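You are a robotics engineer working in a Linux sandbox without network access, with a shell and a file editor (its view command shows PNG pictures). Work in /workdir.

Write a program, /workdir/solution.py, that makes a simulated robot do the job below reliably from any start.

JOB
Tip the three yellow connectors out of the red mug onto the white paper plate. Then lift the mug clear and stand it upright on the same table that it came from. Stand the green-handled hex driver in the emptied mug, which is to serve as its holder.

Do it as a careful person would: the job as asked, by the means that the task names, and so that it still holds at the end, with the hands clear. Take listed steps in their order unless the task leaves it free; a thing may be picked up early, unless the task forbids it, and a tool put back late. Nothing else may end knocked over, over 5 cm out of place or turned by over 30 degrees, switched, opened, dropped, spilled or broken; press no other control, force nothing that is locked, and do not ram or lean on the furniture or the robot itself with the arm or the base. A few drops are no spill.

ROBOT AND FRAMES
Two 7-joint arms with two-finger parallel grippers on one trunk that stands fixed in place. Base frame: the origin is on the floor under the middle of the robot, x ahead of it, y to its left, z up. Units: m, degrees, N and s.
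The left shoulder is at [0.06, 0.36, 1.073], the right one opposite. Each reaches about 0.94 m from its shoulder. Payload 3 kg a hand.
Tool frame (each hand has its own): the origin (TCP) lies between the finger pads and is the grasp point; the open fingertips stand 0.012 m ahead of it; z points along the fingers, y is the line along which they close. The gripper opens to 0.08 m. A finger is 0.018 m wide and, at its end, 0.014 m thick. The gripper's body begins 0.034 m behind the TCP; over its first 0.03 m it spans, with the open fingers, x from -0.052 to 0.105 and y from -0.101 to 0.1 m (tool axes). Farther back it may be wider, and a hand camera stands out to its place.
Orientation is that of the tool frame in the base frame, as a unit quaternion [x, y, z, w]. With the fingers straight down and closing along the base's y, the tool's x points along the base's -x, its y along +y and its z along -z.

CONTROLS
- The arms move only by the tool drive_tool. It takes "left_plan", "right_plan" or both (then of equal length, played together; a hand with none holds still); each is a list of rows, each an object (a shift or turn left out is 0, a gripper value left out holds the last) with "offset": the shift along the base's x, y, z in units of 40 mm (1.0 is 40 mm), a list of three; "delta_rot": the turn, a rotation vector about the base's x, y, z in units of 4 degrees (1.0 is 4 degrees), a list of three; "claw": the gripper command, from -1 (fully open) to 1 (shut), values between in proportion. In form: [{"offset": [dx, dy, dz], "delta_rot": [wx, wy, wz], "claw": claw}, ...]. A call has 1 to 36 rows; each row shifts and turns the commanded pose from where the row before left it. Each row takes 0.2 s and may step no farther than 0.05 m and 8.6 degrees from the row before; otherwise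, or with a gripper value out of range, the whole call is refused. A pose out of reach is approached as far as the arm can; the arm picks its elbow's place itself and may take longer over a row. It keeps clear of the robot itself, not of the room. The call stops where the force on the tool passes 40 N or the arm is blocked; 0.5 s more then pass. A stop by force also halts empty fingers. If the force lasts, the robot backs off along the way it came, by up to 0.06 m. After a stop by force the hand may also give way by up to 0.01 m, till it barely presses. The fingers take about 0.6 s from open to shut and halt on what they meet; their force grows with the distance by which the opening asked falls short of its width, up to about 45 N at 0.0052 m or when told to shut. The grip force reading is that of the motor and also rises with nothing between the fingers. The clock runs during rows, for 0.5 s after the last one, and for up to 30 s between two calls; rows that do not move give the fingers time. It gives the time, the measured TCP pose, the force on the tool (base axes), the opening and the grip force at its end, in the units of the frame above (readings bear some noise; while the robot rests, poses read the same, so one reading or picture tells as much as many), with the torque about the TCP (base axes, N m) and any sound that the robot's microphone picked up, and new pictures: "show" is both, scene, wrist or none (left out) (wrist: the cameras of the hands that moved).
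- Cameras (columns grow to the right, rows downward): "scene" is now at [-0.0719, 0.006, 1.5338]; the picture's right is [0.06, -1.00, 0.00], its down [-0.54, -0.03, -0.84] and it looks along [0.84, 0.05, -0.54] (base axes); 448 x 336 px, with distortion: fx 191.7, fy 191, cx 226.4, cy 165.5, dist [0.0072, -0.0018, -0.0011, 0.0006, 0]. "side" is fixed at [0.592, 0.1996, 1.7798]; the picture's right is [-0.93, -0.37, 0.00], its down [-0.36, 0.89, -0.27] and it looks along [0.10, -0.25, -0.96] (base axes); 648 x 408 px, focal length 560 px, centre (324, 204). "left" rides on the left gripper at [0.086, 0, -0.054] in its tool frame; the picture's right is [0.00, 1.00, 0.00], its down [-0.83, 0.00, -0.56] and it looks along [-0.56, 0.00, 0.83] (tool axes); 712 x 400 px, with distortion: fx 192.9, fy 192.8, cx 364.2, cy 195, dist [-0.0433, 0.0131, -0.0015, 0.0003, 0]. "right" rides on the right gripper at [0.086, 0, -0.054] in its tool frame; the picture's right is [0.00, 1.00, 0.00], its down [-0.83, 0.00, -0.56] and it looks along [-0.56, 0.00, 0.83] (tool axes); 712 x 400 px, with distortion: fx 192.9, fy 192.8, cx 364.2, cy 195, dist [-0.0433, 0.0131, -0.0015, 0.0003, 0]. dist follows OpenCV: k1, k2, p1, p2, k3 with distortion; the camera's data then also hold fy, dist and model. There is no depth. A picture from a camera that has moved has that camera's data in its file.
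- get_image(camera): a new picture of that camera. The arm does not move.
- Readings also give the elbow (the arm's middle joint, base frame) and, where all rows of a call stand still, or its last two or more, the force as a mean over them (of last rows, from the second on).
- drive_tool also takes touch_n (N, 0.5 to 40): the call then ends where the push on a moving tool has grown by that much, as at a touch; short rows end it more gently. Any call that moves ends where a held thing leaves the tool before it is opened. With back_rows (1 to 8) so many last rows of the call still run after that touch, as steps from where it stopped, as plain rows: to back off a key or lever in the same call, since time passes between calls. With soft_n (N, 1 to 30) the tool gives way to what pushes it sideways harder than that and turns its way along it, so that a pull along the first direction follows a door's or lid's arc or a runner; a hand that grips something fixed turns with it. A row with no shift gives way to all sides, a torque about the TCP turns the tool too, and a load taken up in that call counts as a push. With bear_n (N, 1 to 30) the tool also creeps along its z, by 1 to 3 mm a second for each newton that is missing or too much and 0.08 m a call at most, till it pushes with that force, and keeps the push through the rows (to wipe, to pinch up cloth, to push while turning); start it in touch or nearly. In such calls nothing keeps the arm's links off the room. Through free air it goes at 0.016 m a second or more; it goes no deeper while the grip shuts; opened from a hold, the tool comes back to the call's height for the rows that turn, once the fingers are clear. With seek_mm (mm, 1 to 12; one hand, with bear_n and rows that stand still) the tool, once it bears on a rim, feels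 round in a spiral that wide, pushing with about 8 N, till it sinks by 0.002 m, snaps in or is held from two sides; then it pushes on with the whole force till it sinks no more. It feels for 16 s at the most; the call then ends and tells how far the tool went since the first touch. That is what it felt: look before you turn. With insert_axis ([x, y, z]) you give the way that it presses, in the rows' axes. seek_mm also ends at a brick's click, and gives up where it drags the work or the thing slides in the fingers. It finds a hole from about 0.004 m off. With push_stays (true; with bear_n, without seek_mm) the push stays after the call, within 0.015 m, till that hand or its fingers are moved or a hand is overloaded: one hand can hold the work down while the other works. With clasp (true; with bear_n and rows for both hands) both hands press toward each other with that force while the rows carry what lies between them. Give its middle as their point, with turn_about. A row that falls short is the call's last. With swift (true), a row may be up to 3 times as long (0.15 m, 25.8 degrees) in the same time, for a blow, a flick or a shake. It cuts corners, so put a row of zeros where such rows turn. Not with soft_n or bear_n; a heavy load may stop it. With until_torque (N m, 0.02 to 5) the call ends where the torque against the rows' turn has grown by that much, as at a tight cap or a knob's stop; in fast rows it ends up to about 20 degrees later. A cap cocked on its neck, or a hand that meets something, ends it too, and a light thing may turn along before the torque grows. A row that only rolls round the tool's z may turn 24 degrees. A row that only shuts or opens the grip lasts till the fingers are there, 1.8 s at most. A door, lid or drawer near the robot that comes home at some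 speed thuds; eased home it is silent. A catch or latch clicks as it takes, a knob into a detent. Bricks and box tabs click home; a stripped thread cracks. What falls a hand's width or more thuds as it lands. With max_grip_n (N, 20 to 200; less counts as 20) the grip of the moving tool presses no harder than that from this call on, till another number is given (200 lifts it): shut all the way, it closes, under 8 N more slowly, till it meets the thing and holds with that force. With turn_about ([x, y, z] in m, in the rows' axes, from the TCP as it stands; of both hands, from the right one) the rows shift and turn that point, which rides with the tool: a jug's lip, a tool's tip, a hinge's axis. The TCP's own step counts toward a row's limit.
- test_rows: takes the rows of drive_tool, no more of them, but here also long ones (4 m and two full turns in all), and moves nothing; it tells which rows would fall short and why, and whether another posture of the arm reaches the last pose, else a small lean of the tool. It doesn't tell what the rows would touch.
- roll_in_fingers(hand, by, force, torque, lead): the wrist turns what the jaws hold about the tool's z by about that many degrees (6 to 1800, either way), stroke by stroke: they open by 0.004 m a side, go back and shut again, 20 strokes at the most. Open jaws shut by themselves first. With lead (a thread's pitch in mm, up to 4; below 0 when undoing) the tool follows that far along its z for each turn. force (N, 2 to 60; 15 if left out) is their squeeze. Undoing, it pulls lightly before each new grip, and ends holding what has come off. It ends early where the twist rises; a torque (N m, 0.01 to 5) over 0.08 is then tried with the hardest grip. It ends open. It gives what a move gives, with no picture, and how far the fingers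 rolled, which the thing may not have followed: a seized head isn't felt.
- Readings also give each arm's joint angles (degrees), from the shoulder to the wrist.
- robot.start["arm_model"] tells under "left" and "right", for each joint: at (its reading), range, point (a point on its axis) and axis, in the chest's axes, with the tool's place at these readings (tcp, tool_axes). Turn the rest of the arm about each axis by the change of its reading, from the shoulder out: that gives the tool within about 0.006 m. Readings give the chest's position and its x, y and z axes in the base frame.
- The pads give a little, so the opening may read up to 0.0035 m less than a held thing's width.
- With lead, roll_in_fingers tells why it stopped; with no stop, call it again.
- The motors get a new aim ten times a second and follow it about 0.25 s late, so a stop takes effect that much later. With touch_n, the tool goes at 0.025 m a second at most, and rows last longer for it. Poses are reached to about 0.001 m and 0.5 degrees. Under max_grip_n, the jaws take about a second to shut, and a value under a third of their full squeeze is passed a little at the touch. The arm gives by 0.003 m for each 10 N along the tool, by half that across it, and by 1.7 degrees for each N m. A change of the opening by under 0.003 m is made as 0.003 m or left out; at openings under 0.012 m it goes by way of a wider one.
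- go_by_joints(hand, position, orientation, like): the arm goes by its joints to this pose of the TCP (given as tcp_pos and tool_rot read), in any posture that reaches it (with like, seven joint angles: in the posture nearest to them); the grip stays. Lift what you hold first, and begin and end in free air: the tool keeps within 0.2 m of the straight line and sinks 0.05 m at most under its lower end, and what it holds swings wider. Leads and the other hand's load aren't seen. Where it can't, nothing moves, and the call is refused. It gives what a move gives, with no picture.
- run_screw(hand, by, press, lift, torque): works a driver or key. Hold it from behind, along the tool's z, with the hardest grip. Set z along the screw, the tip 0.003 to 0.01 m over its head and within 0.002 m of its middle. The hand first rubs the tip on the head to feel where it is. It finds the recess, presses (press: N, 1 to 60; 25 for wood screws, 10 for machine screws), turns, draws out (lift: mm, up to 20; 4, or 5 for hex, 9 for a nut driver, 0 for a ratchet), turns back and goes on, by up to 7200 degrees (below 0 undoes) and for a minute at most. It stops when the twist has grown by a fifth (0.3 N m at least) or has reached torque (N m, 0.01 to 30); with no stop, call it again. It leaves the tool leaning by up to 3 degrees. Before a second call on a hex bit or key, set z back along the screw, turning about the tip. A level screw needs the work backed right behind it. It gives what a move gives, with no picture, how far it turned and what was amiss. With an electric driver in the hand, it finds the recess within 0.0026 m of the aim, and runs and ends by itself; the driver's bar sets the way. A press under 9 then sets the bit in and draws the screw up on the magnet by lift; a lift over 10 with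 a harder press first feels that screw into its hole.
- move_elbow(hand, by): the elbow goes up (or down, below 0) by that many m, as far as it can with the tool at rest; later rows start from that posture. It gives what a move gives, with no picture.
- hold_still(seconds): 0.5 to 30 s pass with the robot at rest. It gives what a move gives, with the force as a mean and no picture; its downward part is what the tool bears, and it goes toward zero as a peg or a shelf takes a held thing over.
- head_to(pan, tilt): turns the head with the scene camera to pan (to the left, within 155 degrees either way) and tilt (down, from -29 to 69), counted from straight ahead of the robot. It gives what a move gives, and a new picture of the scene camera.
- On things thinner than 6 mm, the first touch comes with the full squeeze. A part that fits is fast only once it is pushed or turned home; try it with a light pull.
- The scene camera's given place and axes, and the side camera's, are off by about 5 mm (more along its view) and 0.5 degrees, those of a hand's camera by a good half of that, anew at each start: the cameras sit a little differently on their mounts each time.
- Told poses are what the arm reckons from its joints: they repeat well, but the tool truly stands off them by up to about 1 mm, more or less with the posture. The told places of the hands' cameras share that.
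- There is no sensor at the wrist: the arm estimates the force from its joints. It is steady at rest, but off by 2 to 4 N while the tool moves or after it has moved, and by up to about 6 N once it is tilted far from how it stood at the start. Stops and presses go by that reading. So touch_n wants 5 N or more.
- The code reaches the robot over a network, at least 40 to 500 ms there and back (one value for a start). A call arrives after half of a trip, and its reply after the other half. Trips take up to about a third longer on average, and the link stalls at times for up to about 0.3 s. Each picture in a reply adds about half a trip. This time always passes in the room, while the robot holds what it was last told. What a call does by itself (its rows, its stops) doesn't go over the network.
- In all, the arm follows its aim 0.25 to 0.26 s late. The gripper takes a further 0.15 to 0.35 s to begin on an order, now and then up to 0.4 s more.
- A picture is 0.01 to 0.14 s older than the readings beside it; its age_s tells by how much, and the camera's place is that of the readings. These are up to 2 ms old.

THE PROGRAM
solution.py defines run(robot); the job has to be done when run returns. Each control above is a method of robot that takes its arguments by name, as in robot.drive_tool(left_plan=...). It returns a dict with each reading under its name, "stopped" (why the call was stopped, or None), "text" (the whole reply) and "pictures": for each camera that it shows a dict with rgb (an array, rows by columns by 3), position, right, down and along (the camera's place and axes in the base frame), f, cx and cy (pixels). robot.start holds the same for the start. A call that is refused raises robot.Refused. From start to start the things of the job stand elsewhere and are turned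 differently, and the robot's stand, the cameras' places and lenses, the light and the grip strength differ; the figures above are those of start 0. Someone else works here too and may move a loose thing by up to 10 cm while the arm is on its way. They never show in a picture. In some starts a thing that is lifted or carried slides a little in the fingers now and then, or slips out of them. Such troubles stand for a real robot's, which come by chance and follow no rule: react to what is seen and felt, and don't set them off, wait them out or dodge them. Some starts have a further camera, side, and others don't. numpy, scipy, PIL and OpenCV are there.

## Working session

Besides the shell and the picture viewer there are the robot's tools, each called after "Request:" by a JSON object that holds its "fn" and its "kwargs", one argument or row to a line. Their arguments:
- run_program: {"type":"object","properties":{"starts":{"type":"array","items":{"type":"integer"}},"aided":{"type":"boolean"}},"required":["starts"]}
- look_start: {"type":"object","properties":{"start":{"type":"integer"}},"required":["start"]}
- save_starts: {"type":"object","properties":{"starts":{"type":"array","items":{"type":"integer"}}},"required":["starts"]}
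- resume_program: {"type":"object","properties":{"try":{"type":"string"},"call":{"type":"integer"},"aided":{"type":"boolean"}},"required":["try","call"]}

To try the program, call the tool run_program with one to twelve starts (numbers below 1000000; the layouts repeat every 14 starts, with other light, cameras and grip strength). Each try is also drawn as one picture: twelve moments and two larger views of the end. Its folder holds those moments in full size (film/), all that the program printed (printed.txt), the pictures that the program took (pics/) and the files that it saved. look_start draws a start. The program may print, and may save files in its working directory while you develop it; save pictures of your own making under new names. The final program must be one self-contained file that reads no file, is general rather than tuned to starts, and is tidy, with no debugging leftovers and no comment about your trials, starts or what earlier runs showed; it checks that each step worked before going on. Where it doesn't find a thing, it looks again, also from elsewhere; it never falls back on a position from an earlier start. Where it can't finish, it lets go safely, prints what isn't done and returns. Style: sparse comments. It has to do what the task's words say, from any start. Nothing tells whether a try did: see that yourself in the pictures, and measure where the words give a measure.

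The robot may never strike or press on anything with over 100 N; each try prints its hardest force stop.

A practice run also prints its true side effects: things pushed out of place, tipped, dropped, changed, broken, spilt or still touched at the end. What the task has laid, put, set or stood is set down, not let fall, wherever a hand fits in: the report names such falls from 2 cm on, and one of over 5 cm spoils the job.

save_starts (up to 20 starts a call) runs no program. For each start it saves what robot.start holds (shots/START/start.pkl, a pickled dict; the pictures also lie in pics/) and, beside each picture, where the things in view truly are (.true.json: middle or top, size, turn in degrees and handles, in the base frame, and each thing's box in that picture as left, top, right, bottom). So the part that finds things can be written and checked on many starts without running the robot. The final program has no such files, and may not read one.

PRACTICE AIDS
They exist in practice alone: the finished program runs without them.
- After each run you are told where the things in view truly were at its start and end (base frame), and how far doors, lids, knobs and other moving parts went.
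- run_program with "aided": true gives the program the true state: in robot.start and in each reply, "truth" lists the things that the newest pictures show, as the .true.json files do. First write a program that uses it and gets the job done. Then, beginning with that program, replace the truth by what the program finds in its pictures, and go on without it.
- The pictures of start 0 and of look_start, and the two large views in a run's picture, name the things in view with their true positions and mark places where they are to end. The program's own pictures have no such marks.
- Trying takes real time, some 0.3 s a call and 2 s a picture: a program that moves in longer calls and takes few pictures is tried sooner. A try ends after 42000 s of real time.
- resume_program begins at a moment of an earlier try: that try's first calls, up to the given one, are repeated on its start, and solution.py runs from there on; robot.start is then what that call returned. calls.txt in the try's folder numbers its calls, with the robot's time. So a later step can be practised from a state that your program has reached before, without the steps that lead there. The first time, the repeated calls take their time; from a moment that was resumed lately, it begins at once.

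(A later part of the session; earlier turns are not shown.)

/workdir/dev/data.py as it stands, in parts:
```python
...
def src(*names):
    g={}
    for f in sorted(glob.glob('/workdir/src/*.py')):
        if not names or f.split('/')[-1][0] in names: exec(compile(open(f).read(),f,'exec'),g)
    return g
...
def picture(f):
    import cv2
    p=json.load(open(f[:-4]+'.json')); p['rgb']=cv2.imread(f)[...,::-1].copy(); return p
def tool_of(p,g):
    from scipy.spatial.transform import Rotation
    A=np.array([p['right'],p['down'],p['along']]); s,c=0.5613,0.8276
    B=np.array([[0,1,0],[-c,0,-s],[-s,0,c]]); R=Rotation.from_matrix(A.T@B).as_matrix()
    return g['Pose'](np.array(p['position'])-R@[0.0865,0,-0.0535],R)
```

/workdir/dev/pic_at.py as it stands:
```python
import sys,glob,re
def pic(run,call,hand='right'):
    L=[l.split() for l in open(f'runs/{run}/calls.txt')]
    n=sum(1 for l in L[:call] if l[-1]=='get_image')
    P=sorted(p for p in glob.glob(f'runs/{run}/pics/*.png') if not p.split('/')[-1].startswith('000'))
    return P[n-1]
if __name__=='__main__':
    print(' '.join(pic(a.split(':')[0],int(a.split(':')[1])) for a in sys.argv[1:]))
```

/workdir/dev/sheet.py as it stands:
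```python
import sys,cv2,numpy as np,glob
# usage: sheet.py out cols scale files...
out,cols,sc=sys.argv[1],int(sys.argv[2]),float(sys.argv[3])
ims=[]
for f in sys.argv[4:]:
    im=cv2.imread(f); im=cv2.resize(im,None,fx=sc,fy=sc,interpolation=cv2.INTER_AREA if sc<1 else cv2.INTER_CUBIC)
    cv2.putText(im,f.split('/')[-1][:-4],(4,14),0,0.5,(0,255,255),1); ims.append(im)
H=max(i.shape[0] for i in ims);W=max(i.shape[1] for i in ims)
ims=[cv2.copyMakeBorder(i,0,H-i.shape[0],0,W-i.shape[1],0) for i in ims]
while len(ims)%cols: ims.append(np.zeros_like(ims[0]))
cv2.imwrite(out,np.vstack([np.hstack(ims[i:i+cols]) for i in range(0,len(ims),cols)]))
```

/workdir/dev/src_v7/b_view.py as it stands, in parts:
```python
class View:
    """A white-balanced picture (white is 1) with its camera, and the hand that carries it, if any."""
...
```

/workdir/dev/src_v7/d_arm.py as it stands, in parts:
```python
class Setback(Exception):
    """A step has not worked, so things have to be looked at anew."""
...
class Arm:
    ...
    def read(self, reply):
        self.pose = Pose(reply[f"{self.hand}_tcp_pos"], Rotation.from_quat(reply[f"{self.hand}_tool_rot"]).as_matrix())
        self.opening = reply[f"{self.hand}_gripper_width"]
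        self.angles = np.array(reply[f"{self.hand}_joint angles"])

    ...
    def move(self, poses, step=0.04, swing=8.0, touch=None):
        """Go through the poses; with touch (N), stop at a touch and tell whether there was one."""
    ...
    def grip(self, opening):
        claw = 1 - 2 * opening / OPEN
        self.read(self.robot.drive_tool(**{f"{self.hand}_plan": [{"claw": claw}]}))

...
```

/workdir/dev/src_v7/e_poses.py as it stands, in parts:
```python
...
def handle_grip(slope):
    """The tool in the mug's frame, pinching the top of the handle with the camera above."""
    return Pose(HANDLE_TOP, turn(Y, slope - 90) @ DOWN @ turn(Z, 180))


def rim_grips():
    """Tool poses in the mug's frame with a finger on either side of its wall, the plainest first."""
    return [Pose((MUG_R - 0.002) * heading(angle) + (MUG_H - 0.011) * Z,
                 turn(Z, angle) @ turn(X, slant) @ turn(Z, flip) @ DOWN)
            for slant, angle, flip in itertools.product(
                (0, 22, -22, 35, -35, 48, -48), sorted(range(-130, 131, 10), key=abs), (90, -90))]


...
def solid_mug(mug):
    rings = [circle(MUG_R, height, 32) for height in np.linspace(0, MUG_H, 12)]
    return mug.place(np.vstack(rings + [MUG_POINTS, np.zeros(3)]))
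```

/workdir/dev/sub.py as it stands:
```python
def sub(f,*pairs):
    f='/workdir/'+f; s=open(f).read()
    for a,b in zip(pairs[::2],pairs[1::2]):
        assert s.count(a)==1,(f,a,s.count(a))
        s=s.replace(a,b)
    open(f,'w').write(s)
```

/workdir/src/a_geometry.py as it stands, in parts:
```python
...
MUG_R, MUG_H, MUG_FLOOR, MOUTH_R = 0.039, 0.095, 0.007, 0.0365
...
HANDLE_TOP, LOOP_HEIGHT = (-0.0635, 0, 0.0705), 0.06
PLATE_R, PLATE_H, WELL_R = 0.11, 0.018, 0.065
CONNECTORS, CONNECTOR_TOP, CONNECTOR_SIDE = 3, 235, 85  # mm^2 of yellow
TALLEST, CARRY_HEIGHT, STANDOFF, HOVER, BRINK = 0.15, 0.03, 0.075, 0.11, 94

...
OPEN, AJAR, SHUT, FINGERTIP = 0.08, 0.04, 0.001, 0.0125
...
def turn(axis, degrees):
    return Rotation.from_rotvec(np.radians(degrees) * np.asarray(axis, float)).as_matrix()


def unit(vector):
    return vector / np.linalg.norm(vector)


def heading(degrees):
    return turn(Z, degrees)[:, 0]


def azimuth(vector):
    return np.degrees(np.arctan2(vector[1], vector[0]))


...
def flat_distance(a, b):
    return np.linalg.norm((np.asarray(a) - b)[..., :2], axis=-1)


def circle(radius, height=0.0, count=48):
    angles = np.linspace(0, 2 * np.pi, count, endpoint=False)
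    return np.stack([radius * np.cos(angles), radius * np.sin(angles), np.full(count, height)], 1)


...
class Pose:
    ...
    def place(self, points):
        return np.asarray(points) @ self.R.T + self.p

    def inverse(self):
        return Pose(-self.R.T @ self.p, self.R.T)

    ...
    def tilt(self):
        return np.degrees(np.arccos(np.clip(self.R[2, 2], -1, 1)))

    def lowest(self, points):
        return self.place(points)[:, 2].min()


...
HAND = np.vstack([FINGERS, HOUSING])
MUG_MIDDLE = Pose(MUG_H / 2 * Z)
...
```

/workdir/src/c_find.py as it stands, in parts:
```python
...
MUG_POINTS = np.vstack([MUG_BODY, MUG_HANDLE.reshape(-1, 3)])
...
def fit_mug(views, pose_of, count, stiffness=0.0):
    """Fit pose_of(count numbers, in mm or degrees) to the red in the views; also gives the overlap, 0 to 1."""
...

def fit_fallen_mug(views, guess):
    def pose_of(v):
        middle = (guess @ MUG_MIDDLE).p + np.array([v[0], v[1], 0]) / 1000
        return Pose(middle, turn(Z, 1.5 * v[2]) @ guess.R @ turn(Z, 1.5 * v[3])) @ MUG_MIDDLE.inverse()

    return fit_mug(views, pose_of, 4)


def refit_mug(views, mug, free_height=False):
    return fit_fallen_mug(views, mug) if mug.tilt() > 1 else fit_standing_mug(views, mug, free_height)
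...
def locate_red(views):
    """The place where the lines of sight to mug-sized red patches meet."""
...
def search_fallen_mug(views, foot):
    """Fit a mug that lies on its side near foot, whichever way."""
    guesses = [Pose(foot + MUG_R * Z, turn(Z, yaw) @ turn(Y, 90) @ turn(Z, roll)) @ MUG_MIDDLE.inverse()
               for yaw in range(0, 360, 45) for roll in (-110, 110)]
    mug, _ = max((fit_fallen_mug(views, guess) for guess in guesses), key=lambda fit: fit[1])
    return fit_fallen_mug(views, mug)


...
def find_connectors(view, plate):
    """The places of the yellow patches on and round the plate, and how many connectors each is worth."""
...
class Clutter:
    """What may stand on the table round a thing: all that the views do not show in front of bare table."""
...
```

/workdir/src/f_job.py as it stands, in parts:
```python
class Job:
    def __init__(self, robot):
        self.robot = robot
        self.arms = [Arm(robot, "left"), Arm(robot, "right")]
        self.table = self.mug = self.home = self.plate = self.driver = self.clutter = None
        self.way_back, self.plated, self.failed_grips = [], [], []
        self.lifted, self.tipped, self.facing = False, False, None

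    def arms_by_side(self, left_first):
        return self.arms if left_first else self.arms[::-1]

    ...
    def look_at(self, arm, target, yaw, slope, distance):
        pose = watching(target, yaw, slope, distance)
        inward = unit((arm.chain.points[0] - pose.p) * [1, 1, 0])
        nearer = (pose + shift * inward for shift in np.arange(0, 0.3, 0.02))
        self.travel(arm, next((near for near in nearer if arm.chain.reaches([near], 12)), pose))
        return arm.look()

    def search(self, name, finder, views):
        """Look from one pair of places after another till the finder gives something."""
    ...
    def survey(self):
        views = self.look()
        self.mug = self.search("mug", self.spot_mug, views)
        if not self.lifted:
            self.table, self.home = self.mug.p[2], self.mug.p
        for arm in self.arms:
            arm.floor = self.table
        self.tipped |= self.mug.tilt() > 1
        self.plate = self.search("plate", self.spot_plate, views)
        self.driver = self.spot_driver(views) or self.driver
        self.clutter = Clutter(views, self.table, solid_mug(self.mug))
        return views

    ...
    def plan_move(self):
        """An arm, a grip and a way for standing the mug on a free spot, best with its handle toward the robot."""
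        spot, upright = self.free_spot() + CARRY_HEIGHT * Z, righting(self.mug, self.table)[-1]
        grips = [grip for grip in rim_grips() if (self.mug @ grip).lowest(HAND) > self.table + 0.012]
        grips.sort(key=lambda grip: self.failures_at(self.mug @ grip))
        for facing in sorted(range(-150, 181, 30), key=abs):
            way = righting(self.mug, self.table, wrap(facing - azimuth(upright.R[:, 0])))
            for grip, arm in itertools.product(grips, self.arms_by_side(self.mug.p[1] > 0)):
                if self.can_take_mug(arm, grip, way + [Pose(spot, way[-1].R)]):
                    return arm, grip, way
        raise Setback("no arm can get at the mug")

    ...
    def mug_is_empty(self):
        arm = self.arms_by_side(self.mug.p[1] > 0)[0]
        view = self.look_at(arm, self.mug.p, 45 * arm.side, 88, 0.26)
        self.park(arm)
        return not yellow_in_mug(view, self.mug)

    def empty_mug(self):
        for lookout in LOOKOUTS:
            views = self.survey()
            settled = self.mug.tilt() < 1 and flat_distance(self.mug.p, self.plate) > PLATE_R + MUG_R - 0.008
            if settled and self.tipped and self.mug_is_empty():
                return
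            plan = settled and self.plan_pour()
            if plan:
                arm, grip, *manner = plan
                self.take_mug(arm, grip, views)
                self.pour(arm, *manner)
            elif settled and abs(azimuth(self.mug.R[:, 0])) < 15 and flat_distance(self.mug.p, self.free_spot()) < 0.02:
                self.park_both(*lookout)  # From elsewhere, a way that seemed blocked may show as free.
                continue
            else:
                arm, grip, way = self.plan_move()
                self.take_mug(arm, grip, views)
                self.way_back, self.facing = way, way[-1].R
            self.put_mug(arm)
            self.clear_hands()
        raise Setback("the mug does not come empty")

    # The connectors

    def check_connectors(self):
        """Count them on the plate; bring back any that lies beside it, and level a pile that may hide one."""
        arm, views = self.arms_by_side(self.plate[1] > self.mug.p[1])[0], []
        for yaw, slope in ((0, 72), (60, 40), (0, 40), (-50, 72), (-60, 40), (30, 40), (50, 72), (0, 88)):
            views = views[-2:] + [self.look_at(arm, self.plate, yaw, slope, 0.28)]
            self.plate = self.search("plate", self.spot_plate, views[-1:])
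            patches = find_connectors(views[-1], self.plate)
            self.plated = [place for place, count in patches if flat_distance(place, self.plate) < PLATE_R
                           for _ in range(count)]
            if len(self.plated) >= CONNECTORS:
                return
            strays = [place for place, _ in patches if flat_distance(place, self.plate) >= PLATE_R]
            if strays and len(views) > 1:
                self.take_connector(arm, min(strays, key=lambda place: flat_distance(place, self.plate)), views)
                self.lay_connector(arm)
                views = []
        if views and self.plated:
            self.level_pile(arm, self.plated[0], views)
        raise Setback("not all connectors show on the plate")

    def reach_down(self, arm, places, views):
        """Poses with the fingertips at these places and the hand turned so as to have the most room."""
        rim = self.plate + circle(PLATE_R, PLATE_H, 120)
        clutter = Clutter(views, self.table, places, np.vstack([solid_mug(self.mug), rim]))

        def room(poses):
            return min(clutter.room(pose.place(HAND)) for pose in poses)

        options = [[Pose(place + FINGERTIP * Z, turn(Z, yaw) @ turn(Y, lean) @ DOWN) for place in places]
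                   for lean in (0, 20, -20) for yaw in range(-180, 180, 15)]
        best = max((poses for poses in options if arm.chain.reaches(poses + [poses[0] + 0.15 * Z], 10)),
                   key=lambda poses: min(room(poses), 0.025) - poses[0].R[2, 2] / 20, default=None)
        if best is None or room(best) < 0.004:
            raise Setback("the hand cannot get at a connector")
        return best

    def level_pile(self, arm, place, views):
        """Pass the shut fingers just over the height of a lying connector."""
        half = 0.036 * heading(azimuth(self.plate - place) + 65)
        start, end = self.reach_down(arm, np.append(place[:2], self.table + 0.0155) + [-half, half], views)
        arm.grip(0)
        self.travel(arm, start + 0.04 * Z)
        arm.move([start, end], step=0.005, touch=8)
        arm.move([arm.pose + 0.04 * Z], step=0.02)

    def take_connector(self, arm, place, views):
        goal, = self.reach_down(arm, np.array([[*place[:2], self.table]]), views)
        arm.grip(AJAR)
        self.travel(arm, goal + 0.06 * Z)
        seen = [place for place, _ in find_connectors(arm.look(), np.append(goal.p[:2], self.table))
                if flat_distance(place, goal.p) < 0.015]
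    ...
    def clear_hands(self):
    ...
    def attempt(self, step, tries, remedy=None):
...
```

Request:
{"fn": "run_program", "kwargs": {
  "starts": [198,199,200,201,202,203,205,209],
  "aided": true
}}

```text
start 198: the program ran to its end; ended at 299 s after 170 calls; force stops 0; side effects: paper plate was pushed out of place; picture: runs/049_start198/film.png
truly, at the start (base frame, m): mug middle [0.642, 0.02, 0.787], turned 180.0 degrees; paper plate middle [0.676, -0.209, 0.749], turned 0.0 degrees; power connector middle [0.646, 0.012, 0.751], turned 0.0 degrees; power connector middle [0.674, 0.012, 0.751], turned 0.0 degrees; power connector middle [0.66, 0.035, 0.751], turned 0.0 degrees; second window-side table top top [0.925, 0.363, 0.74], turned -88.0 degrees; hex driver middle [0.818, 0.191, 0.748], turned 125.0 degrees
truly, at the end (base frame, m): mug middle [0.64, 0.019, 0.787], turned -179.0 degrees; paper plate middle [0.629, -0.275, 0.749], turned 0.0 degrees; power connector middle [0.636, -0.255, 0.749], turned -21.0 degrees; power connector middle [0.61, -0.28, 0.753], turned -73.0 degrees; power connector middle [0.648, -0.312, 0.753], turned -21.0 degrees; second window-side table top top [0.925, 0.363, 0.74], turned -88.0 degrees; hex driver middle [0.818, 0.191, 0.748], turned 125.0 degrees; slim can middle [0.782, 0.516, 0.807], turned 55.0 degrees; tool pouch middle [0.887, -0.027, 0.791], turned 90.0 degrees; mobile phone middle [0.965, -0.386, 0.744], turned -50.0 degrees
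Setback: it slipped out of the fingers (emulated)
Setback: the mug does not come empty

start 199: the program ran to its end; ended at 165 s after 126 calls; force stops 0; side effects: paper plate was pushed out of place; picture: runs/049_start199/film.png
truly, at the start (base frame, m): mug middle [0.642, 0.07, 0.787], turned 180.0 degrees; paper plate middle [0.664, -0.185, 0.749], turned 85.0 degrees; power connector middle [0.646, 0.062, 0.751], turned 0.0 degrees; second window-side table top top [0.925, 0.413, 0.74], turned -88.0 degrees; hex driver middle [0.813, 0.389, 0.748], turned 129.0 degrees
truly, at the end (base frame, m): mug middle [0.639, 0.068, 0.787], turned -178.0 degrees; paper plate middle [0.644, -0.25, 0.749], turned 75.0 degrees; power connector middle [0.67, -0.244, 0.749], turned 107.0 degrees; power connector middle [0.65, -0.24, 0.749], turned -177.0 degrees; power connector middle [0.693, -0.214, 0.749], turned 16.0 degrees; second window-side table top top [0.925, 0.413, 0.74], turned -88.0 degrees; hex driver middle [0.813, 0.389, 0.748], turned 129.0 degrees; mobile phone middle [0.965, -0.336, 0.744], turned -50.0 degrees; tool pouch middle [0.887, 0.023, 0.791], turned 90.0 degrees; slim can middle [0.782, 0.566, 0.807], turned 55.0 degrees
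Setback: it slipped out of the fingers (emulated)

start 200: the program ran to its end; ended at 309 s after 198 calls; force stops 0; side effects: tea mug tipped; paper plate was pushed out of place; picture: runs/049_start200/film.png
truly, at the start (base frame, m): mug middle [0.642, 0.02, 0.787], turned 180.0 degrees; paper plate middle [0.669, -0.264, 0.749], turned 69.0 degrees; power connector middle [0.646, 0.012, 0.751], turned 0.0 degrees; power connector middle [0.674, 0.012, 0.751], turned 0.0 degrees; power connector middle [0.66, 0.035, 0.751], turned 0.0 degrees; second window-side table top top [0.925, 0.363, 0.74], turned -88.0 degrees; hex driver middle [0.659, 0.316, 0.748], turned -4.0 degrees
truly, at the end (base frame, m): mug middle [0.7, -0.215, 0.799], turned 138.0 degrees; paper plate middle [0.643, -0.311, 0.766], turned 68.0 degrees; power connector middle [0.706, -0.2, 0.754], turned 97.0 degrees; power connector middle [0.711, -0.185, 0.753], turned -119.0 degrees; power connector middle [0.72, -0.196, 0.756], turned 17.0 degrees; second window-side table top top [0.925, 0.363, 0.74], turned -88.0 degrees; hex driver middle [0.659, 0.316, 0.748], turned -4.0 degrees; slim can middle [0.782, 0.516, 0.807], turned 55.0 degrees
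Setback: it slipped out of the fingers (emulated)
Setback: the plate is not to be seen
Setback: the plate is not to be seen
Setback: the plate is not to be seen
Setback: the plate is not to be seen
Setback: the plate is not to be seen
Setback: the plate is not to be seen
Setback: the plate is not to be seen
Not done: emptying the mug and standing it down, and standing the driver in it.

start 201: the program ran to its end; ended at 318 s after 198 calls; force stops 0; side effects: tea mug tipped; paper plate was pushed out of place; picture: runs/049_start201/film.png
truly, at the start (base frame, m): mug middle [0.642, -0.03, 0.787], turned 180.0 degrees; paper plate middle [0.669, -0.229, 0.749], turned 95.0 degrees; power connector middle [0.646, -0.038, 0.751], turned 0.0 degrees; power connector middle [0.674, -0.038, 0.751], turned 0.0 degrees; power connector middle [0.66, -0.015, 0.751], turned 0.0 degrees; second window-side table top top [0.925, 0.313, 0.74], turned -88.0 degrees; hex driver middle [0.621, 0.374, 0.748], turned -4.0 degrees; slim can middle [0.782, 0.466, 0.807], turned 55.0 degrees
truly, at the end (base frame, m): mug middle [0.718, -0.169, 0.799], turned 144.0 degrees; paper plate middle [0.661, -0.27, 0.766], turned 102.0 degrees; power connector middle [0.72, -0.17, 0.752], turned 83.0 degrees; power connector middle [0.724, -0.14, 0.753], turned -108.0 degrees; power connector middle [0.734, -0.149, 0.756], turned -20.0 degrees; second window-side table top top [0.925, 0.313, 0.74], turned -88.0 degrees; hex driver middle [0.621, 0.374, 0.748], turned -4.0 degrees; slim can middle [0.782, 0.466, 0.807], turned 55.0 degrees; slim can middle [0.876, 0.541, 0.807], turned 13.0 degrees
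Setback: it slipped out of the fingers (emulated)
Setback: the plate is not to be seen
Setback: the plate is not to be seen
Setback: the plate is not to be seen
Setback: the plate is not to be seen
Setback: the plate is not to be seen
Setback: the plate is not to be seen
Setback: the plate is not to be seen
Not done: emptying the mug and standing it down, and standing the driver in it.

start 202: the program ran to its end; ended at 345 s after 198 calls; force stops 0; side effects: tea mug tipped; paper plate was pushed out of place; picture: runs/049_start202/film.png
truly, at the start (base frame, m): mug middle [0.642, 0.02, 0.787], turned 180.0 degrees; paper plate middle [0.685, -0.198, 0.749], turned 99.0 degrees; power connector middle [0.646, 0.012, 0.751], turned 0.0 degrees; power connector middle [0.674, 0.012, 0.751], turned 0.0 degrees; power connector middle [0.66, 0.035, 0.751], turned 0.0 degrees; second window-side table top top [0.925, 0.363, 0.74], turned -88.0 degrees; hex driver middle [0.608, 0.324, 0.748], turned -62.0 degrees
truly, at the end (base frame, m): mug middle [0.656, -0.077, 0.772], turned 149.0 degrees; paper plate middle [0.67, -0.224, 0.766], turned 99.0 degrees; power connector middle [0.679, -0.051, 0.756], turned -32.0 degrees; power connector middle [0.696, -0.062, 0.755], turned -40.0 degrees; power connector middle [0.681, -0.068, 0.75], turned -34.0 degrees; second window-side table top top [0.925, 0.363, 0.74], turned -88.0 degrees; hex driver middle [0.608, 0.324, 0.748], turned -62.0 degrees; slim can middle [0.782, 0.516, 0.807], turned 55.0 degrees
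Setback: it slipped out of the fingers (emulated)
Setback: the plate is not to be seen
Setback: the plate is not to be seen
Setback: the plate is not to be seen
Setback: the plate is not to be seen
Setback: the plate is not to be seen
Setback: the plate is not to be seen
Setback: the plate is not to be seen
Not done: emptying the mug and standing it down, and standing the driver in it.

start 203: the program ran to its end; ended at 377 s after 198 calls; force stops 0; side effects: tea mug tipped; paper plate was pushed out of place; picture: runs/049_start203/film.png
truly, at the start (base frame, m): mug middle [0.642, 0.02, 0.787], turned 180.0 degrees; paper plate middle [0.68, -0.243, 0.749], turned -83.0 degrees; power connector middle [0.646, 0.012, 0.751], turned 0.0 degrees; power connector middle [0.674, 0.012, 0.751], turned 0.0 degrees; power connector middle [0.66, 0.035, 0.751], turned 0.0 degrees; second window-side table top top [0.925, 0.363, 0.74], turned -88.0 degrees; hex driver middle [0.754, 0.215, 0.748], turned -124.0 degrees
truly, at the end (base frame, m): mug middle [0.715, -0.187, 0.799], turned 141.0 degrees; paper plate middle [0.657, -0.29, 0.766], turned -82.0 degrees; power connector middle [0.718, -0.173, 0.755], turned 156.0 degrees; power connector middle [0.736, -0.159, 0.755], turned 168.0 degrees; power connector middle [0.73, -0.168, 0.755], turned -34.0 degrees; second window-side table top top [0.925, 0.363, 0.74], turned -88.0 degrees; hex driver middle [0.754, 0.215, 0.748], turned -124.0 degrees; slim can middle [0.782, 0.516, 0.807], turned 55.0 degrees
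Setback: it slipped out of the fingers (emulated)
Setback: the plate is not to be seen
Setback: the plate is not to be seen
Setback: the plate is not to be seen
Setback: the plate is not to be seen
Setback: the plate is not to be seen
Setback: the plate is not to be seen
Setback: the plate is not to be seen
Not done: emptying the mug and standing it down, and standing the driver in it.

start 205: the program ran to its end; ended at 248 s after 191 calls; force stops 0; side effects: paper plate was pushed out of place; picture: runs/049_start205/film.png
truly, at the start (base frame, m): mug middle [0.642, 0.07, 0.787], turned 180.0 degrees; paper plate middle [0.662, -0.206, 0.749], turned 4.0 degrees; power connector middle [0.646, 0.062, 0.751], turned 0.0 degrees; power connector middle [0.674, 0.062, 0.751], turned 0.0 degrees; second window-side table top top [0.925, 0.413, 0.74], turned -88.0 degrees; hex driver middle [0.79, 0.397, 0.748], turned 42.0 degrees
truly, at the end (base frame, m): mug middle [0.643, 0.07, 0.787], turned -178.0 degrees; paper plate middle [0.631, -0.274, 0.749], turned 4.0 degrees; power connector middle [0.646, -0.299, 0.749], turned -157.0 degrees; power connector middle [0.628, -0.269, 0.749], turned 72.0 degrees; power connector middle [0.645, -0.24, 0.753], turned -116.0 degrees; second window-side table top top [0.925, 0.413, 0.74], turned -88.0 degrees; hex driver middle [0.79, 0.397, 0.748], turned 42.0 degrees; mobile phone middle [0.965, -0.336, 0.744], turned -50.0 degrees; slim can middle [0.782, 0.566, 0.807], turned 55.0 degrees; tool pouch middle [0.887, 0.023, 0.791], turned 90.0 degrees
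Setback: the mug has slid in the fingers
Setback: it slipped out of the fingers (emulated)

start 209: the program ran to its end; ended at 314 s after 198 calls; force stops 0; side effects: tea mug tipped; paper plate was pushed out of place; picture: runs/049_start209/film.png
truly, at the start (base frame, m): mug middle [0.642, 0.02, 0.787], turned 180.0 degrees; paper plate middle [0.678, -0.297, 0.749], turned 165.0 degrees; power connector middle [0.646, 0.012, 0.751], turned 0.0 degrees; power connector middle [0.674, 0.012, 0.751], turned 0.0 degrees; power connector middle [0.66, 0.035, 0.751], turned 0.0 degrees; second window-side table top top [0.925, 0.363, 0.74], turned -88.0 degrees; hex driver middle [0.742, 0.219, 0.748], turned 40.0 degrees; slim can middle [0.782, 0.516, 0.807], turned 55.0 degrees
truly, at the end (base frame, m): mug middle [0.725, -0.231, 0.8], turned 131.0 degrees; paper plate middle [0.666, -0.316, 0.766], turned 163.0 degrees; power connector middle [0.731, -0.22, 0.755], turned -121.0 degrees; power connector middle [0.734, -0.205, 0.753], turned -127.0 degrees; power connector middle [0.749, -0.219, 0.756], turned 75.0 degrees; second window-side table top top [0.925, 0.363, 0.74], turned -88.0 degrees; hex driver middle [0.742, 0.219, 0.748], turned 40.0 degrees; slim can middle [0.782, 0.516, 0.807], turned 55.0 degrees
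Setback: it slipped out of the fingers (emulated)
Setback: the plate is not to be seen
Setback: the plate is not to be seen
Setback: the plate is not to be seen
Setback: the plate is not to be seen
Setback: the plate is not to be seen
Setback: the plate is not to be seen
Setback: the plate is not to be seen
Not done: emptying the mug and standing it down, and standing the driver in it.
```

```bash
cd /workdir; grep -h "DROPPED" runs/049_*/log.txt | cut -c1-40 | tr '\n' ';'; echo; grep -A40 "DROPPED" runs/049_start198/log.txt | grep "spot_mug\|plan_\|take_mug\|SETBACK\|put_mug\|yellow" | cut -c1-150 | head -12;  for s in 200 201 202 203 209; do grep -A14 "DROPPED" runs/049_start$s/log.txt | grep "search_fallen" | cut -c1-130 | head -1; done; python3 dev/sheet.py view/s49.png 2 0.85 $(python3 dev/pic_at.py 049_start200:30 049_start202:30)
```

```text
47s c27 DROPPED 82.25077133490774 0.0;34s c25 DROPPED 43.09883539510434 0.0;37s c27 DROPPED 49.86866942374829 0.0;37s c27 DROPPED 53.57367110238111 0.0;42s c27 DROPPED 82.25077068181224 0.0;46s c27 DROPPED 50.6306176578457 0.0;63s c50 DROPPED 48.777773458803246 0.0;38s c27 DROPPED 62.620645241789155 0.0;
47s c27 pour SETBACK it slipped out of the fingers (emulated)
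47s c27 empty_mug SETBACK it slipped out of the fingers (emulated)
52s c32 spot_mug [676, -59, 780] yaw -34 tilt 90 | err [-4, -2, 0] true yaw 146.0 tilt 89 (2.6)
52s c33 plan_move ('left', 'p [37, 0, 84] z [ 0.   -0.74 -0.67] x [-0.    0.67 -0.74]', np.float64(-5.674276679582137e-15)) 
78s c48 take_mug table 0.7405 w 0.0062 force 33.9 (1.2)
106s c66 put_mug done (1.7)
115s c72 spot_mug [637, 60, 741] yaw -2 tilt 0 | err [-2, 0, 1] true yaw 177.0 tilt 0 
124s c75 yellow_in_mug True 
124s c75 plan_pour None (1.5)
42s c32 search_fallen_mug ov 0.76 [712, -170, 778] yaw 168 tilt 90 | err [14, -4, -35] true yaw 138.0 tilt 84 (1.8)
42s c32 search_fallen_mug ov 0.74 [724, -124, 779] yaw 175 tilt 90 | err [15, -4, -34] true yaw 144.0 tilt 84 (1.8)
47s c32 search_fallen_mug ov 0.80 [693, -48, 780] yaw -33 tilt 90 | err [-3, -2, -1] true yaw 149.0 tilt 86 (2.0)
51s c32 search_fallen_mug ov 0.78 [727, -144, 780] yaw 168 tilt 90 | err [16, -6, -31] true yaw 141.0 tilt 84 (2.0)
42s c32 search_fallen_mug ov 0.76 [740, -190, 779] yaw 166 tilt 90 | err [17, -8, -34] true yaw 131.0 tilt 82 (1.8)
```

View /workdir/view/s49.png

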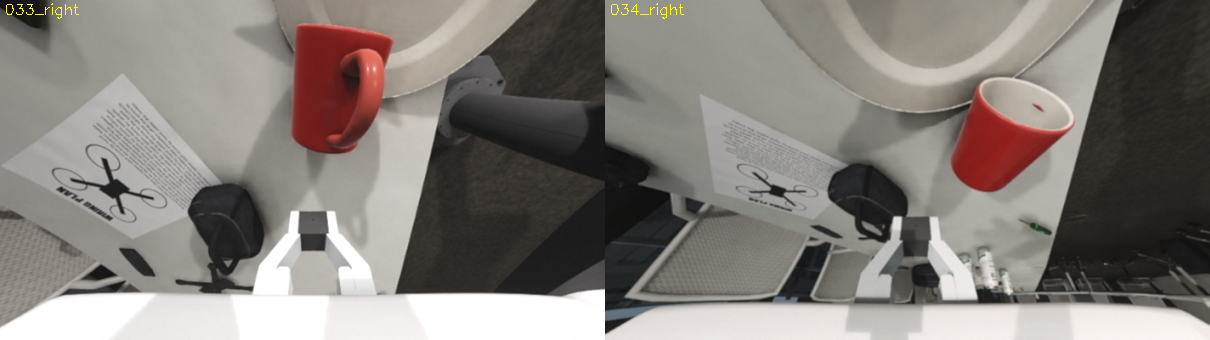

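```bash
cd /workdir; python3 - <<'E'
import sys; sys.path.insert(0,'dev')
from sub import sub
sub('src/c_find.py','''def fit_fallen_mug(views, guess):
    def pose_of(v):
        middle = (guess @ MUG_MIDDLE).p + np.array([v[0], v[1], 0]) / 1000
        return Pose(middle, turn(Z, 1.5 * v[2]) @ guess.R @ turn(Z, 1.5 * v[3])) @ MUG_MIDDLE.inverse()

    return fit_mug(views, pose_of, 4)
''','''def fit_fallen_mug(views, guess):
    """It may lie on the plate's rim, so it is free to rise and slope a little."""
    def pose_of(v):
        middle = (guess @ MUG_MIDDLE).p + np.array([v[0], v[1], 0.3 * v[4]]) / 1000
        slope = turn(unit(np.cross(Z, guess.R[:, 2])), 0.5 * v[5])
        return Pose(middle, turn(Z, 1.5 * v[2]) @ slope @ guess.R @ turn(Z, 1.5 * v[3])) @ MUG_MIDDLE.inverse()

    return fit_mug(views, pose_of, 6, stiffness=0.02)
''','''for roll in (-110, 110)]''','''for roll in (-110, 0, 110)]''')
sub('src/f_job.py',
'''self.table = self.mug = self.home = self.plate = self.driver = self.clutter = None''',
'''self.table = self.mug = self.home = self.plate = self.plate_home = self.driver = self.clutter = None''',
'''        self.tipped |= self.mug.tilt() > 1
        self.plate = self.search("plate", self.spot_plate, views)
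''','''        if self.mug.tilt() < 1:
            self.plate = self.search("plate", self.spot_plate, views)
        elif self.plate_home is None:  # A fallen mug may have shoved the plate, or lie on it.
            self.plate_home, self.tipped = self.plate, True
''',
'''        grips = [grip for grip in rim_grips() if (self.mug @ grip).lowest(HAND) > self.table + 0.012]
''','''        grips = [grip for grip in [handle_grip(slope) for slope in (33, 20, 10)] + rim_grips()
                 if (self.mug @ grip).lowest(HAND) > self.table + 0.012]
''',
'''            if settled and self.tipped and self.mug_is_empty():
''','''            if settled and self.plate_home is not None:
                if not self.attempt(self.restore_plate, 3, self.recover):
                    print("Not done: sliding the plate back to its place.")
                self.plate_home = None
                self.clear_hands()
                continue
            if settled and self.tipped and self.mug_is_empty():
''',
'''    # The connectors
''','''    # The plate and the connectors

    def restore_plate(self):
        """Draw the plate back by the wall of its well."""
        arm = self.arms_by_side(self.plate[1] > self.mug.p[1])[0]
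        for _ in range(3):
            views = [self.look_at(arm, self.plate, yaw, 72, 0.28) for yaw in (-50, 50)]
            self.plate = self.search("plate", self.spot_plate, views)
            shift, patches = self.plate_home - self.plate, find_connectors(views[-1], self.plate)
            if np.linalg.norm(shift) < 0.02:
                return
            if flat_distance(self.mug.p, self.plate_home) < PLATE_R + MUG_R:
                break
            spots = [self.plate + 0.05 * heading(azimuth(shift) + side) for side in (0, 20, -20, 40, -40)]
            spot = max(spots, key=lambda spot: min([0.03] + [flat_distance(spot, place) for place, _ in patches]))
            self.sweep(arm, spot + 0.005 * Z, shift + 0.005 * unit(shift), views)
        raise Setback("the plate does not slide back")
''',
'''        if views and self.plated:
            self.level_pile(arm, self.plated[0], views)
''','''        if views and self.plated:
            pile = np.append(self.plated[0][:2], self.table + PILE_HEIGHT)
            across = 0.036 * heading(azimuth(self.plate - pile) + 65)
            self.sweep(arm, pile - across, 2 * across, views)
''',
'''    def reach_down(self, arm, places, views):
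        """Poses with the fingertips at these places and the hand turned so as to have the most room."""
        rim = self.plate + circle(PLATE_R, PLATE_H, 120)
        clutter = Clutter(views, self.table, places, np.vstack([solid_mug(self.mug), rim]))

        def room(poses):
''','''    def reach_down(self, arm, places, clutter):
        """Poses with the fingertips at these places and the hand turned so as to have the most room."""
        def room(poses):
''',
'''"the hand cannot get at a connector"''','''"the hand has no room to reach down"''',
'''    def level_pile(self, arm, place, views):
        """Pass the shut fingers just over the height of a lying connector."""
        half = 0.036 * heading(azimuth(self.plate - place) + 75)
'''.replace('75','65')+'''        start, end = self.reach_down(arm, np.append(place[:2], self.table + 0.0155) + [-half, half], views)
''','''    def sweep(self, arm, place, shift, views):
        """Draw the shut fingertips along from a place over the plate."""
        disc = self.plate + np.vstack([circle(radius) for radius in (0.03, WELL_R, PLATE_R)])
        clutter = Clutter(views, self.table, disc, solid_mug(self.mug))
        start, end = self.reach_down(arm, [place, place + shift], clutter)
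''',
'''        arm.move([arm.pose + 0.04 * Z], step=0.02)

    def take_connector(self, arm, place, views):
        goal, = self.reach_down(arm, np.array([[*place[:2], self.table]]), views)
''','''        arm.move([arm.pose + 0.04 * Z], step=0.02)
        arm.grip(AJAR)

    def take_connector(self, arm, place, views):
        known = np.vstack([solid_mug(self.mug), self.plate + circle(PLATE_R, PLATE_H, 120)])
        goal, = self.reach_down(arm, [np.append(place[:2], self.table)], Clutter(views, self.table, place[None], known))
''')
sub('src/a_geometry.py','''PLATE_R, PLATE_H, WELL_R = 0.11, 0.018, 0.065
''','''PLATE_R, PLATE_H, WELL_R = 0.11, 0.018, 0.065
PILE_HEIGHT = 0.0155  # above a connector that lies flat on the plate, below the top of a second one
''')
E
cat > dev/t_fallen.py <<'E'
import sys; sys.path.insert(0,'dev')
from data import *; from pic_at import pic
import re,time
g=src(); globals().update(g)
for s in (200,201,202,203,209,198,199):
    run=f'049_start{s}'; log=open(f'runs/{run}/log.txt').read()
    m=re.search(r'c(\d+) search_fallen_mug (.*)',log); c=int(m[1])
    V=[View(p,tool_of(p,g)) for p in (picture(pic(run,c-1)),picture(pic(run,c)))]
    red=locate_red(V); t=time.time()
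    mug,ov=search_fallen_mug(V,np.append(red[:2],0.74))
    print(s,round(ov,2),mug.place([-0.019,0,0.0475]).round(3),'axis yaw',round(azimuth(mug.R[:,2])),'tilt',round(mug.tilt()),'handle z',round(-mug.R[2,0],2),round(time.time()-t,1),'|',m[2][-32:])
E
python3 dev/t_fallen.py
```

```text
200 0.78 [ 0.693 -0.217  0.801] axis yaw -105 tilt 80 handle z 0.95 4.9 | 35] true yaw 138.0 tilt 84 (1.8)
201 0.73 [ 0.726 -0.173  0.766] axis yaw -93 tilt 84 handle z -0.9 4.7 | 34] true yaw 144.0 tilt 84 (1.8)
202 0.78 [ 0.652 -0.08   0.771] axis yaw -124 tilt 82 handle z -0.47 5.4 | -1] true yaw 149.0 tilt 86 (2.0)
203 0.77 [ 0.71  -0.189  0.801] axis yaw -103 tilt 80 handle z 0.97 5.3 | 31] true yaw 141.0 tilt 84 (2.0)
209 0.79 [ 0.72  -0.237  0.807] axis yaw -106 tilt 81 handle z 0.95 5.1 | 34] true yaw 131.0 tilt 82 (1.8)
198 0.8 [ 0.634 -0.089  0.769] axis yaw -125 tilt 86 handle z -0.44 5.2 |  0] true yaw 146.0 tilt 89 (2.0)
199 0.82 [ 0.601 -0.052  0.769] axis yaw -143 tilt 83 handle z -0.49 4.7 | -1] true yaw 126.0 tilt 89 (1.8)
```

```bash
cd /workdir; python3 - <<'E'
import sys; sys.path.insert(0,'dev')
from sub import sub
sub('src/c_find.py','0.3 * v[4]]) / 1000','0.2 * v[4]]) / 1000','0.5 * v[5])\n        return Pose(middle','0.15 * v[5])\n        return Pose(middle','stiffness=0.02','stiffness=0.04',
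'''    mug, _ = max((fit_fallen_mug(views, guess) for guess in guesses), key=lambda fit: fit[1])
''','''    mug, _ = max((fit_fallen_mug(views, guess) for guess in guesses),
                 key=lambda fit: (fit[0].lowest(MUG_POINTS) > foot[2] - 0.012, fit[1]))
''')
E
python3 dev/t_fallen.py; ./build.sh probe drop
```

```text
200 0.79 [ 0.693 -0.215  0.801] axis yaw -104 tilt 84 handle z 0.96 4.6 | 35] true yaw 138.0 tilt 84 (1.8)
201 0.73 [ 0.718 -0.167  0.799] axis yaw -92 tilt 87 handle z 0.99 4.5 | 34] true yaw 144.0 tilt 84 (1.8)
202 0.78 [ 0.653 -0.079  0.771] axis yaw -124 tilt 83 handle z -0.47 5.2 | -1] true yaw 149.0 tilt 86 (2.0)
203 0.79 [ 0.71  -0.188  0.803] axis yaw -102 tilt 84 handle z 0.98 4.6 | 31] true yaw 141.0 tilt 84 (2.0)
209 0.8 [ 0.722 -0.236  0.804] axis yaw -104 tilt 87 handle z 0.96 4.6 | 34] true yaw 131.0 tilt 82 (1.8)
198 0.81 [ 0.635 -0.089  0.768] axis yaw -124 tilt 85 handle z -0.42 4.7 |  0] true yaw 146.0 tilt 89 (2.0)
199 0.81 [ 0.601 -0.052  0.77 ] axis yaw -143 tilt 83 handle z -0.49 4.7 | -1] true yaw 126.0 tilt 89 (1.8)
1490 solution.py
```

Request:
{"fn": "run_program", "kwargs": {
  "starts": [199,200,201,202,203,209],
  "aided": true
}}

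```text
start 199: the program ran to its end; ended at 161 s after 102 calls; force stops 0; side effects: tea mug tipped; paper plate was pushed out of place; picture: runs/050_start199/film.png
truly, at the start (base frame, m): mug middle [0.642, 0.07, 0.787], turned 180.0 degrees; paper plate middle [0.664, -0.185, 0.749], turned 85.0 degrees; power connector middle [0.646, 0.062, 0.751], turned 0.0 degrees; second window-side table top top [0.925, 0.413, 0.74], turned -88.0 degrees; hex driver middle [0.813, 0.389, 0.748], turned 129.0 degrees
truly, at the end (base frame, m): mug middle [0.599, -0.112, 0.772], turned 166.0 degrees; paper plate middle [0.64, -0.246, 0.766], turned 72.0 degrees; power connector middle [0.619, -0.105, 0.75], turned 73.0 degrees; second window-side table top top [0.925, 0.413, 0.74], turned -88.0 degrees; hex driver middle [0.813, 0.389, 0.748], turned 129.0 degrees; tool pouch middle [0.887, 0.023, 0.791], turned 90.0 degrees; mobile phone middle [0.965, -0.336, 0.744], turned -50.0 degrees
Setback: it slipped out of the fingers (emulated)
Setback: the left arm fell short: 
Setback: the left arm fell short: 
Setback: the left arm fell short: 
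Setback: the left arm fell short: 
Setback: the left arm fell short: 
Setback: the left arm fell short: 
Setback: the left arm fell short: 
Setback: the left arm fell short: 
Setback: the left arm fell short: 
Setback: the left arm fell short: 
Setback: the left arm fell short: 
Setback: the left arm fell short: 
Setback: the left arm fell short: 
Setback: the left arm fell short: 
Setback: the left arm fell short: 
Setback: the left arm fell short: 
Setback: the left arm fell short: 
Setback: the left arm fell short: 
Setback: the left arm fell short: 
Setback: the left arm fell short: 
Setback: the left arm fell short: 
Setback: the left arm fell short: 
Setback: the left arm fell short: 
Setback: the left arm fell short: 
Setback: the left arm fell short: 
Setback: the left arm fell short: 
Setback: the left arm fell short: 
Setback: the left arm fell short: 
Setback: the left arm fell short: 
Setback: the left arm fell short: 
Setback: the left arm fell short: 
Setback: the left arm fell short: 
Setback: the left arm fell short: 
Setback: the left arm fell short: 
Setback: the left arm fell short: 
Not done: emptying the mug and standing it down, and standing the driver in it.

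start 200: the program ran to its end; ended at 112 s after 59 calls; force stops 0; side effects: tea mug tipped; paper plate was pushed out of place; picture: runs/050_start200/film.png
truly, at the start (base frame, m): mug middle [0.642, 0.02, 0.787], turned 180.0 degrees; paper plate middle [0.669, -0.264, 0.749], turned 69.0 degrees; power connector middle [0.646, 0.012, 0.751], turned 0.0 degrees; power connector middle [0.674, 0.012, 0.751], turned 0.0 degrees; power connector middle [0.66, 0.035, 0.751], turned 0.0 degrees; second window-side table top top [0.925, 0.363, 0.74], turned -88.0 degrees; hex driver middle [0.659, 0.316, 0.748], turned -4.0 degrees
truly, at the end (base frame, m): mug middle [0.829, -0.23, 0.771], turned -2.0 degrees; paper plate middle [0.638, -0.317, 0.749], turned 68.0 degrees; power connector middle [0.813, -0.214, 0.749], turned 89.0 degrees; power connector middle [0.808, -0.197, 0.754], turned -180.0 degrees; power connector middle [0.826, -0.198, 0.752], turned 179.0 degrees; second window-side table top top [0.925, 0.363, 0.74], turned -88.0 degrees; hex driver middle [0.659, 0.316, 0.748], turned -4.0 degrees; slim can middle [0.782, 0.516, 0.807], turned 55.0 degrees
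Setback: it slipped out of the fingers (emulated)
Setback: no arm can get at the mug
Setback: the mug is not where it was
Setback: no arm can get at the mug
Setback: no arm can get at the mug
Setback: no arm can get at the mug
Setback: no arm can get at the mug
Setback: no arm can get at the mug
Not done: emptying the mug and standing it down, and standing the driver in it.

start 201: the program ran to its end; ended at 344 s after 147 calls; force stops 0; side effects: none; picture: runs/050_start201/film.png
truly, at the start (base frame, m): mug middle [0.642, -0.03, 0.787], turned 180.0 degrees; paper plate middle [0.669, -0.229, 0.749], turned 95.0 degrees; power connector middle [0.646, -0.038, 0.751], turned 0.0 degrees; power connector middle [0.674, -0.038, 0.751], turned 0.0 degrees; power connector middle [0.66, -0.015, 0.751], turned 0.0 degrees; second window-side table top top [0.925, 0.313, 0.74], turned -88.0 degrees; hex driver middle [0.621, 0.374, 0.748], turned -4.0 degrees; slim can middle [0.782, 0.466, 0.807], turned 55.0 degrees
truly, at the end (base frame, m): mug middle [0.641, -0.028, 0.787], turned -180.0 degrees; paper plate middle [0.673, -0.232, 0.749], turned 101.0 degrees; power connector middle [0.666, -0.219, 0.749], turned -139.0 degrees; power connector middle [0.706, -0.218, 0.753], turned -149.0 degrees; power connector middle [0.676, -0.241, 0.753], turned 41.0 degrees; second window-side table top top [0.925, 0.313, 0.74], turned -88.0 degrees; hex driver middle [0.621, 0.374, 0.748], turned -4.0 degrees; tool pouch middle [0.887, -0.077, 0.791], turned 90.0 degrees; slim can middle [0.782, 0.466, 0.807], turned 55.0 degrees; mobile phone middle [0.965, -0.436, 0.744], turned -50.0 degrees; slim can middle [0.876, 0.541, 0.807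], turned 13.0 degrees; build sheet middle [1.052, -0.167, 0.74], its own corners [[0.877, -0.119, 0.74], [0.949, -0.317, 0.74], [1.228, -0.215, 0.741], [1.156, -0.018, 0.74]], 100% lying open
Setback: it slipped out of the fingers (emulated)
Setback: the right arm fell short:

start 202: the program ran to its end; ended at 192 s after 96 calls; force stops 0; side effects: tea mug tipped; paper plate was pushed out of place; picture: runs/050_start202/film.png
truly, at the start (base frame, m): mug middle [0.642, 0.02, 0.787], turned 180.0 degrees; paper plate middle [0.685, -0.198, 0.749], turned 99.0 degrees; power connector middle [0.646, 0.012, 0.751], turned 0.0 degrees; power connector middle [0.674, 0.012, 0.751], turned 0.0 degrees; power connector middle [0.66, 0.035, 0.751], turned 0.0 degrees; second window-side table top top [0.925, 0.363, 0.74], turned -88.0 degrees; hex driver middle [0.608, 0.324, 0.748], turned -62.0 degrees
truly, at the end (base frame, m): mug middle [0.64, -0.12, 0.773], turned 153.0 degrees; paper plate middle [0.673, -0.233, 0.766], turned 95.0 degrees; power connector middle [0.661, -0.093, 0.759], turned 14.0 degrees; power connector middle [0.674, -0.101, 0.755], turned -32.0 degrees; power connector middle [0.689, -0.109, 0.765], turned -36.0 degrees; second window-side table top top [0.925, 0.363, 0.74], turned -88.0 degrees; hex driver middle [0.608, 0.324, 0.748], turned -62.0 degrees; tool pouch middle [0.887, -0.027, 0.791], turned 90.0 degrees; mobile phone middle [0.965, -0.386, 0.744], turned -50.0 degrees; build sheet middle [1.052, -0.117, 0.74], its own corners [[0.877, -0.069, 0.74], [0.949, -0.267, 0.74], [1.228, -0.165, 0.741], [1.156, 0.032, 0.74]], 100% lying open
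Setback: it slipped out of the fingers (emulated)
Setback: the left arm fell short: 
Setback: the left arm fell short: 
Setback: the left arm fell short: 
Setback: the left arm fell short: 
Setback: the left arm fell short: 
Setback: no arm can get at the mug
Setback: the left arm fell short: 
Setback: the left arm fell short: 
Setback: the left arm fell short: 
Setback: the left arm fell short: 
Setback: no arm can get at the mug
Setback: the left arm fell short: 
Setback: the left arm fell short: 
Setback: the left arm fell short: 
Setback: the left arm fell short: 
Setback: no arm can get at the mug
Setback: the left arm fell short: 
Setback: the left arm fell short: 
Setback: the left arm fell short: 
Setback: the left arm fell short: 
Setback: no arm can get at the mug
Setback: the left arm fell short: 
Setback: the left arm fell short: 
Setback: the left arm fell short: 
Setback: the left arm fell short: 
Setback: no arm can get at the mug
Setback: the left arm fell short: 
Setback: the left arm fell short: 
Setback: the left arm fell short: 
Setback: the left arm fell short: 
Setback: no arm can get at the mug
Setback: the left arm fell short: 
Setback: the left arm fell short: 
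Setback: the left arm fell short: 
Setback: the left arm fell short: 
Not done: emptying the mug and standing it down, and standing the driver in it.

start 203: the program ran to its end; ended at 377 s after 149 calls; force stops 0; side effects: none; picture: runs/050_start203/film.png
truly, at the start (base frame, m): mug middle [0.642, 0.02, 0.787], turned 180.0 degrees; paper plate middle [0.68, -0.243, 0.749], turned -83.0 degrees; power connector middle [0.646, 0.012, 0.751], turned 0.0 degrees; power connector middle [0.674, 0.012, 0.751], turned 0.0 degrees; power connector middle [0.66, 0.035, 0.751], turned 0.0 degrees; second window-side table top top [0.925, 0.363, 0.74], turned -88.0 degrees; hex driver middle [0.754, 0.215, 0.748], turned -124.0 degrees
truly, at the end (base frame, m): mug middle [0.641, 0.021, 0.787], turned -179.0 degrees; paper plate middle [0.683, -0.241, 0.749], turned -77.0 degrees; power connector middle [0.696, -0.198, 0.753], turned 49.0 degrees; power connector middle [0.716, -0.214, 0.749], turned 67.0 degrees; power connector middle [0.697, -0.239, 0.749], turned 153.0 degrees; second window-side table top top [0.925, 0.363, 0.74], turned -88.0 degrees; hex driver middle [0.754, 0.215, 0.748], turned -124.0 degrees; tool pouch middle [0.887, -0.027, 0.791], turned 90.0 degrees; slim can middle [0.782, 0.516, 0.807], turned 55.0 degrees; mobile phone middle [0.965, -0.386, 0.744], turned -50.0 degrees; build sheet middle [1.052, -0.117, 0.74], its own corners [[0.877, -0.069, 0.74], [0.949, -0.267, 0.74], [1.228, -0.165, 0.741], [1.156, 0.032, 0.74]], 100% lying open
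Setback: it slipped out of the fingers (emulated)
Setback: the right arm fell short:

start 209: the program ran to its end; ended at 244 s after 131 calls; force stops 0; side effects: tea mug tipped; picture: runs/050_start209/film.png
truly, at the start (base frame, m): mug middle [0.642, 0.02, 0.787], turned 180.0 degrees; paper plate middle [0.678, -0.297, 0.749], turned 165.0 degrees; power connector middle [0.646, 0.012, 0.751], turned 0.0 degrees; power connector middle [0.674, 0.012, 0.751], turned 0.0 degrees; power connector middle [0.66, 0.035, 0.751], turned 0.0 degrees; second window-side table top top [0.925, 0.363, 0.74], turned -88.0 degrees; hex driver middle [0.742, 0.219, 0.748], turned 40.0 degrees; slim can middle [0.782, 0.516, 0.807], turned 55.0 degrees
truly, at the end (base frame, m): mug middle [0.84, -0.266, 0.771], turned -14.0 degrees; paper plate middle [0.658, -0.317, 0.749], turned 160.0 degrees; power connector middle [0.823, -0.261, 0.749], turned 166.0 degrees; power connector middle [0.834, -0.229, 0.753], turned 165.0 degrees; power connector middle [0.834, -0.251, 0.755], turned 127.0 degrees; second window-side table top top [0.925, 0.363, 0.74], turned -88.0 degrees; hex driver middle [0.742, 0.219, 0.748], turned 40.0 degrees; slim can middle [0.782, 0.516, 0.807], turned 55.0 degrees
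Setback: it slipped out of the fingers (emulated)
Setback: the fingers missed the mug
Setback: the fingers missed the mug
Setback: the fingers missed the mug
Setback: no arm can get at the mug
Setback: the mug is not where it was
Setback: no arm can get at the mug
Setback: the fingers missed the mug
Not done: emptying the mug and standing it down, and standing the driver in it.
```

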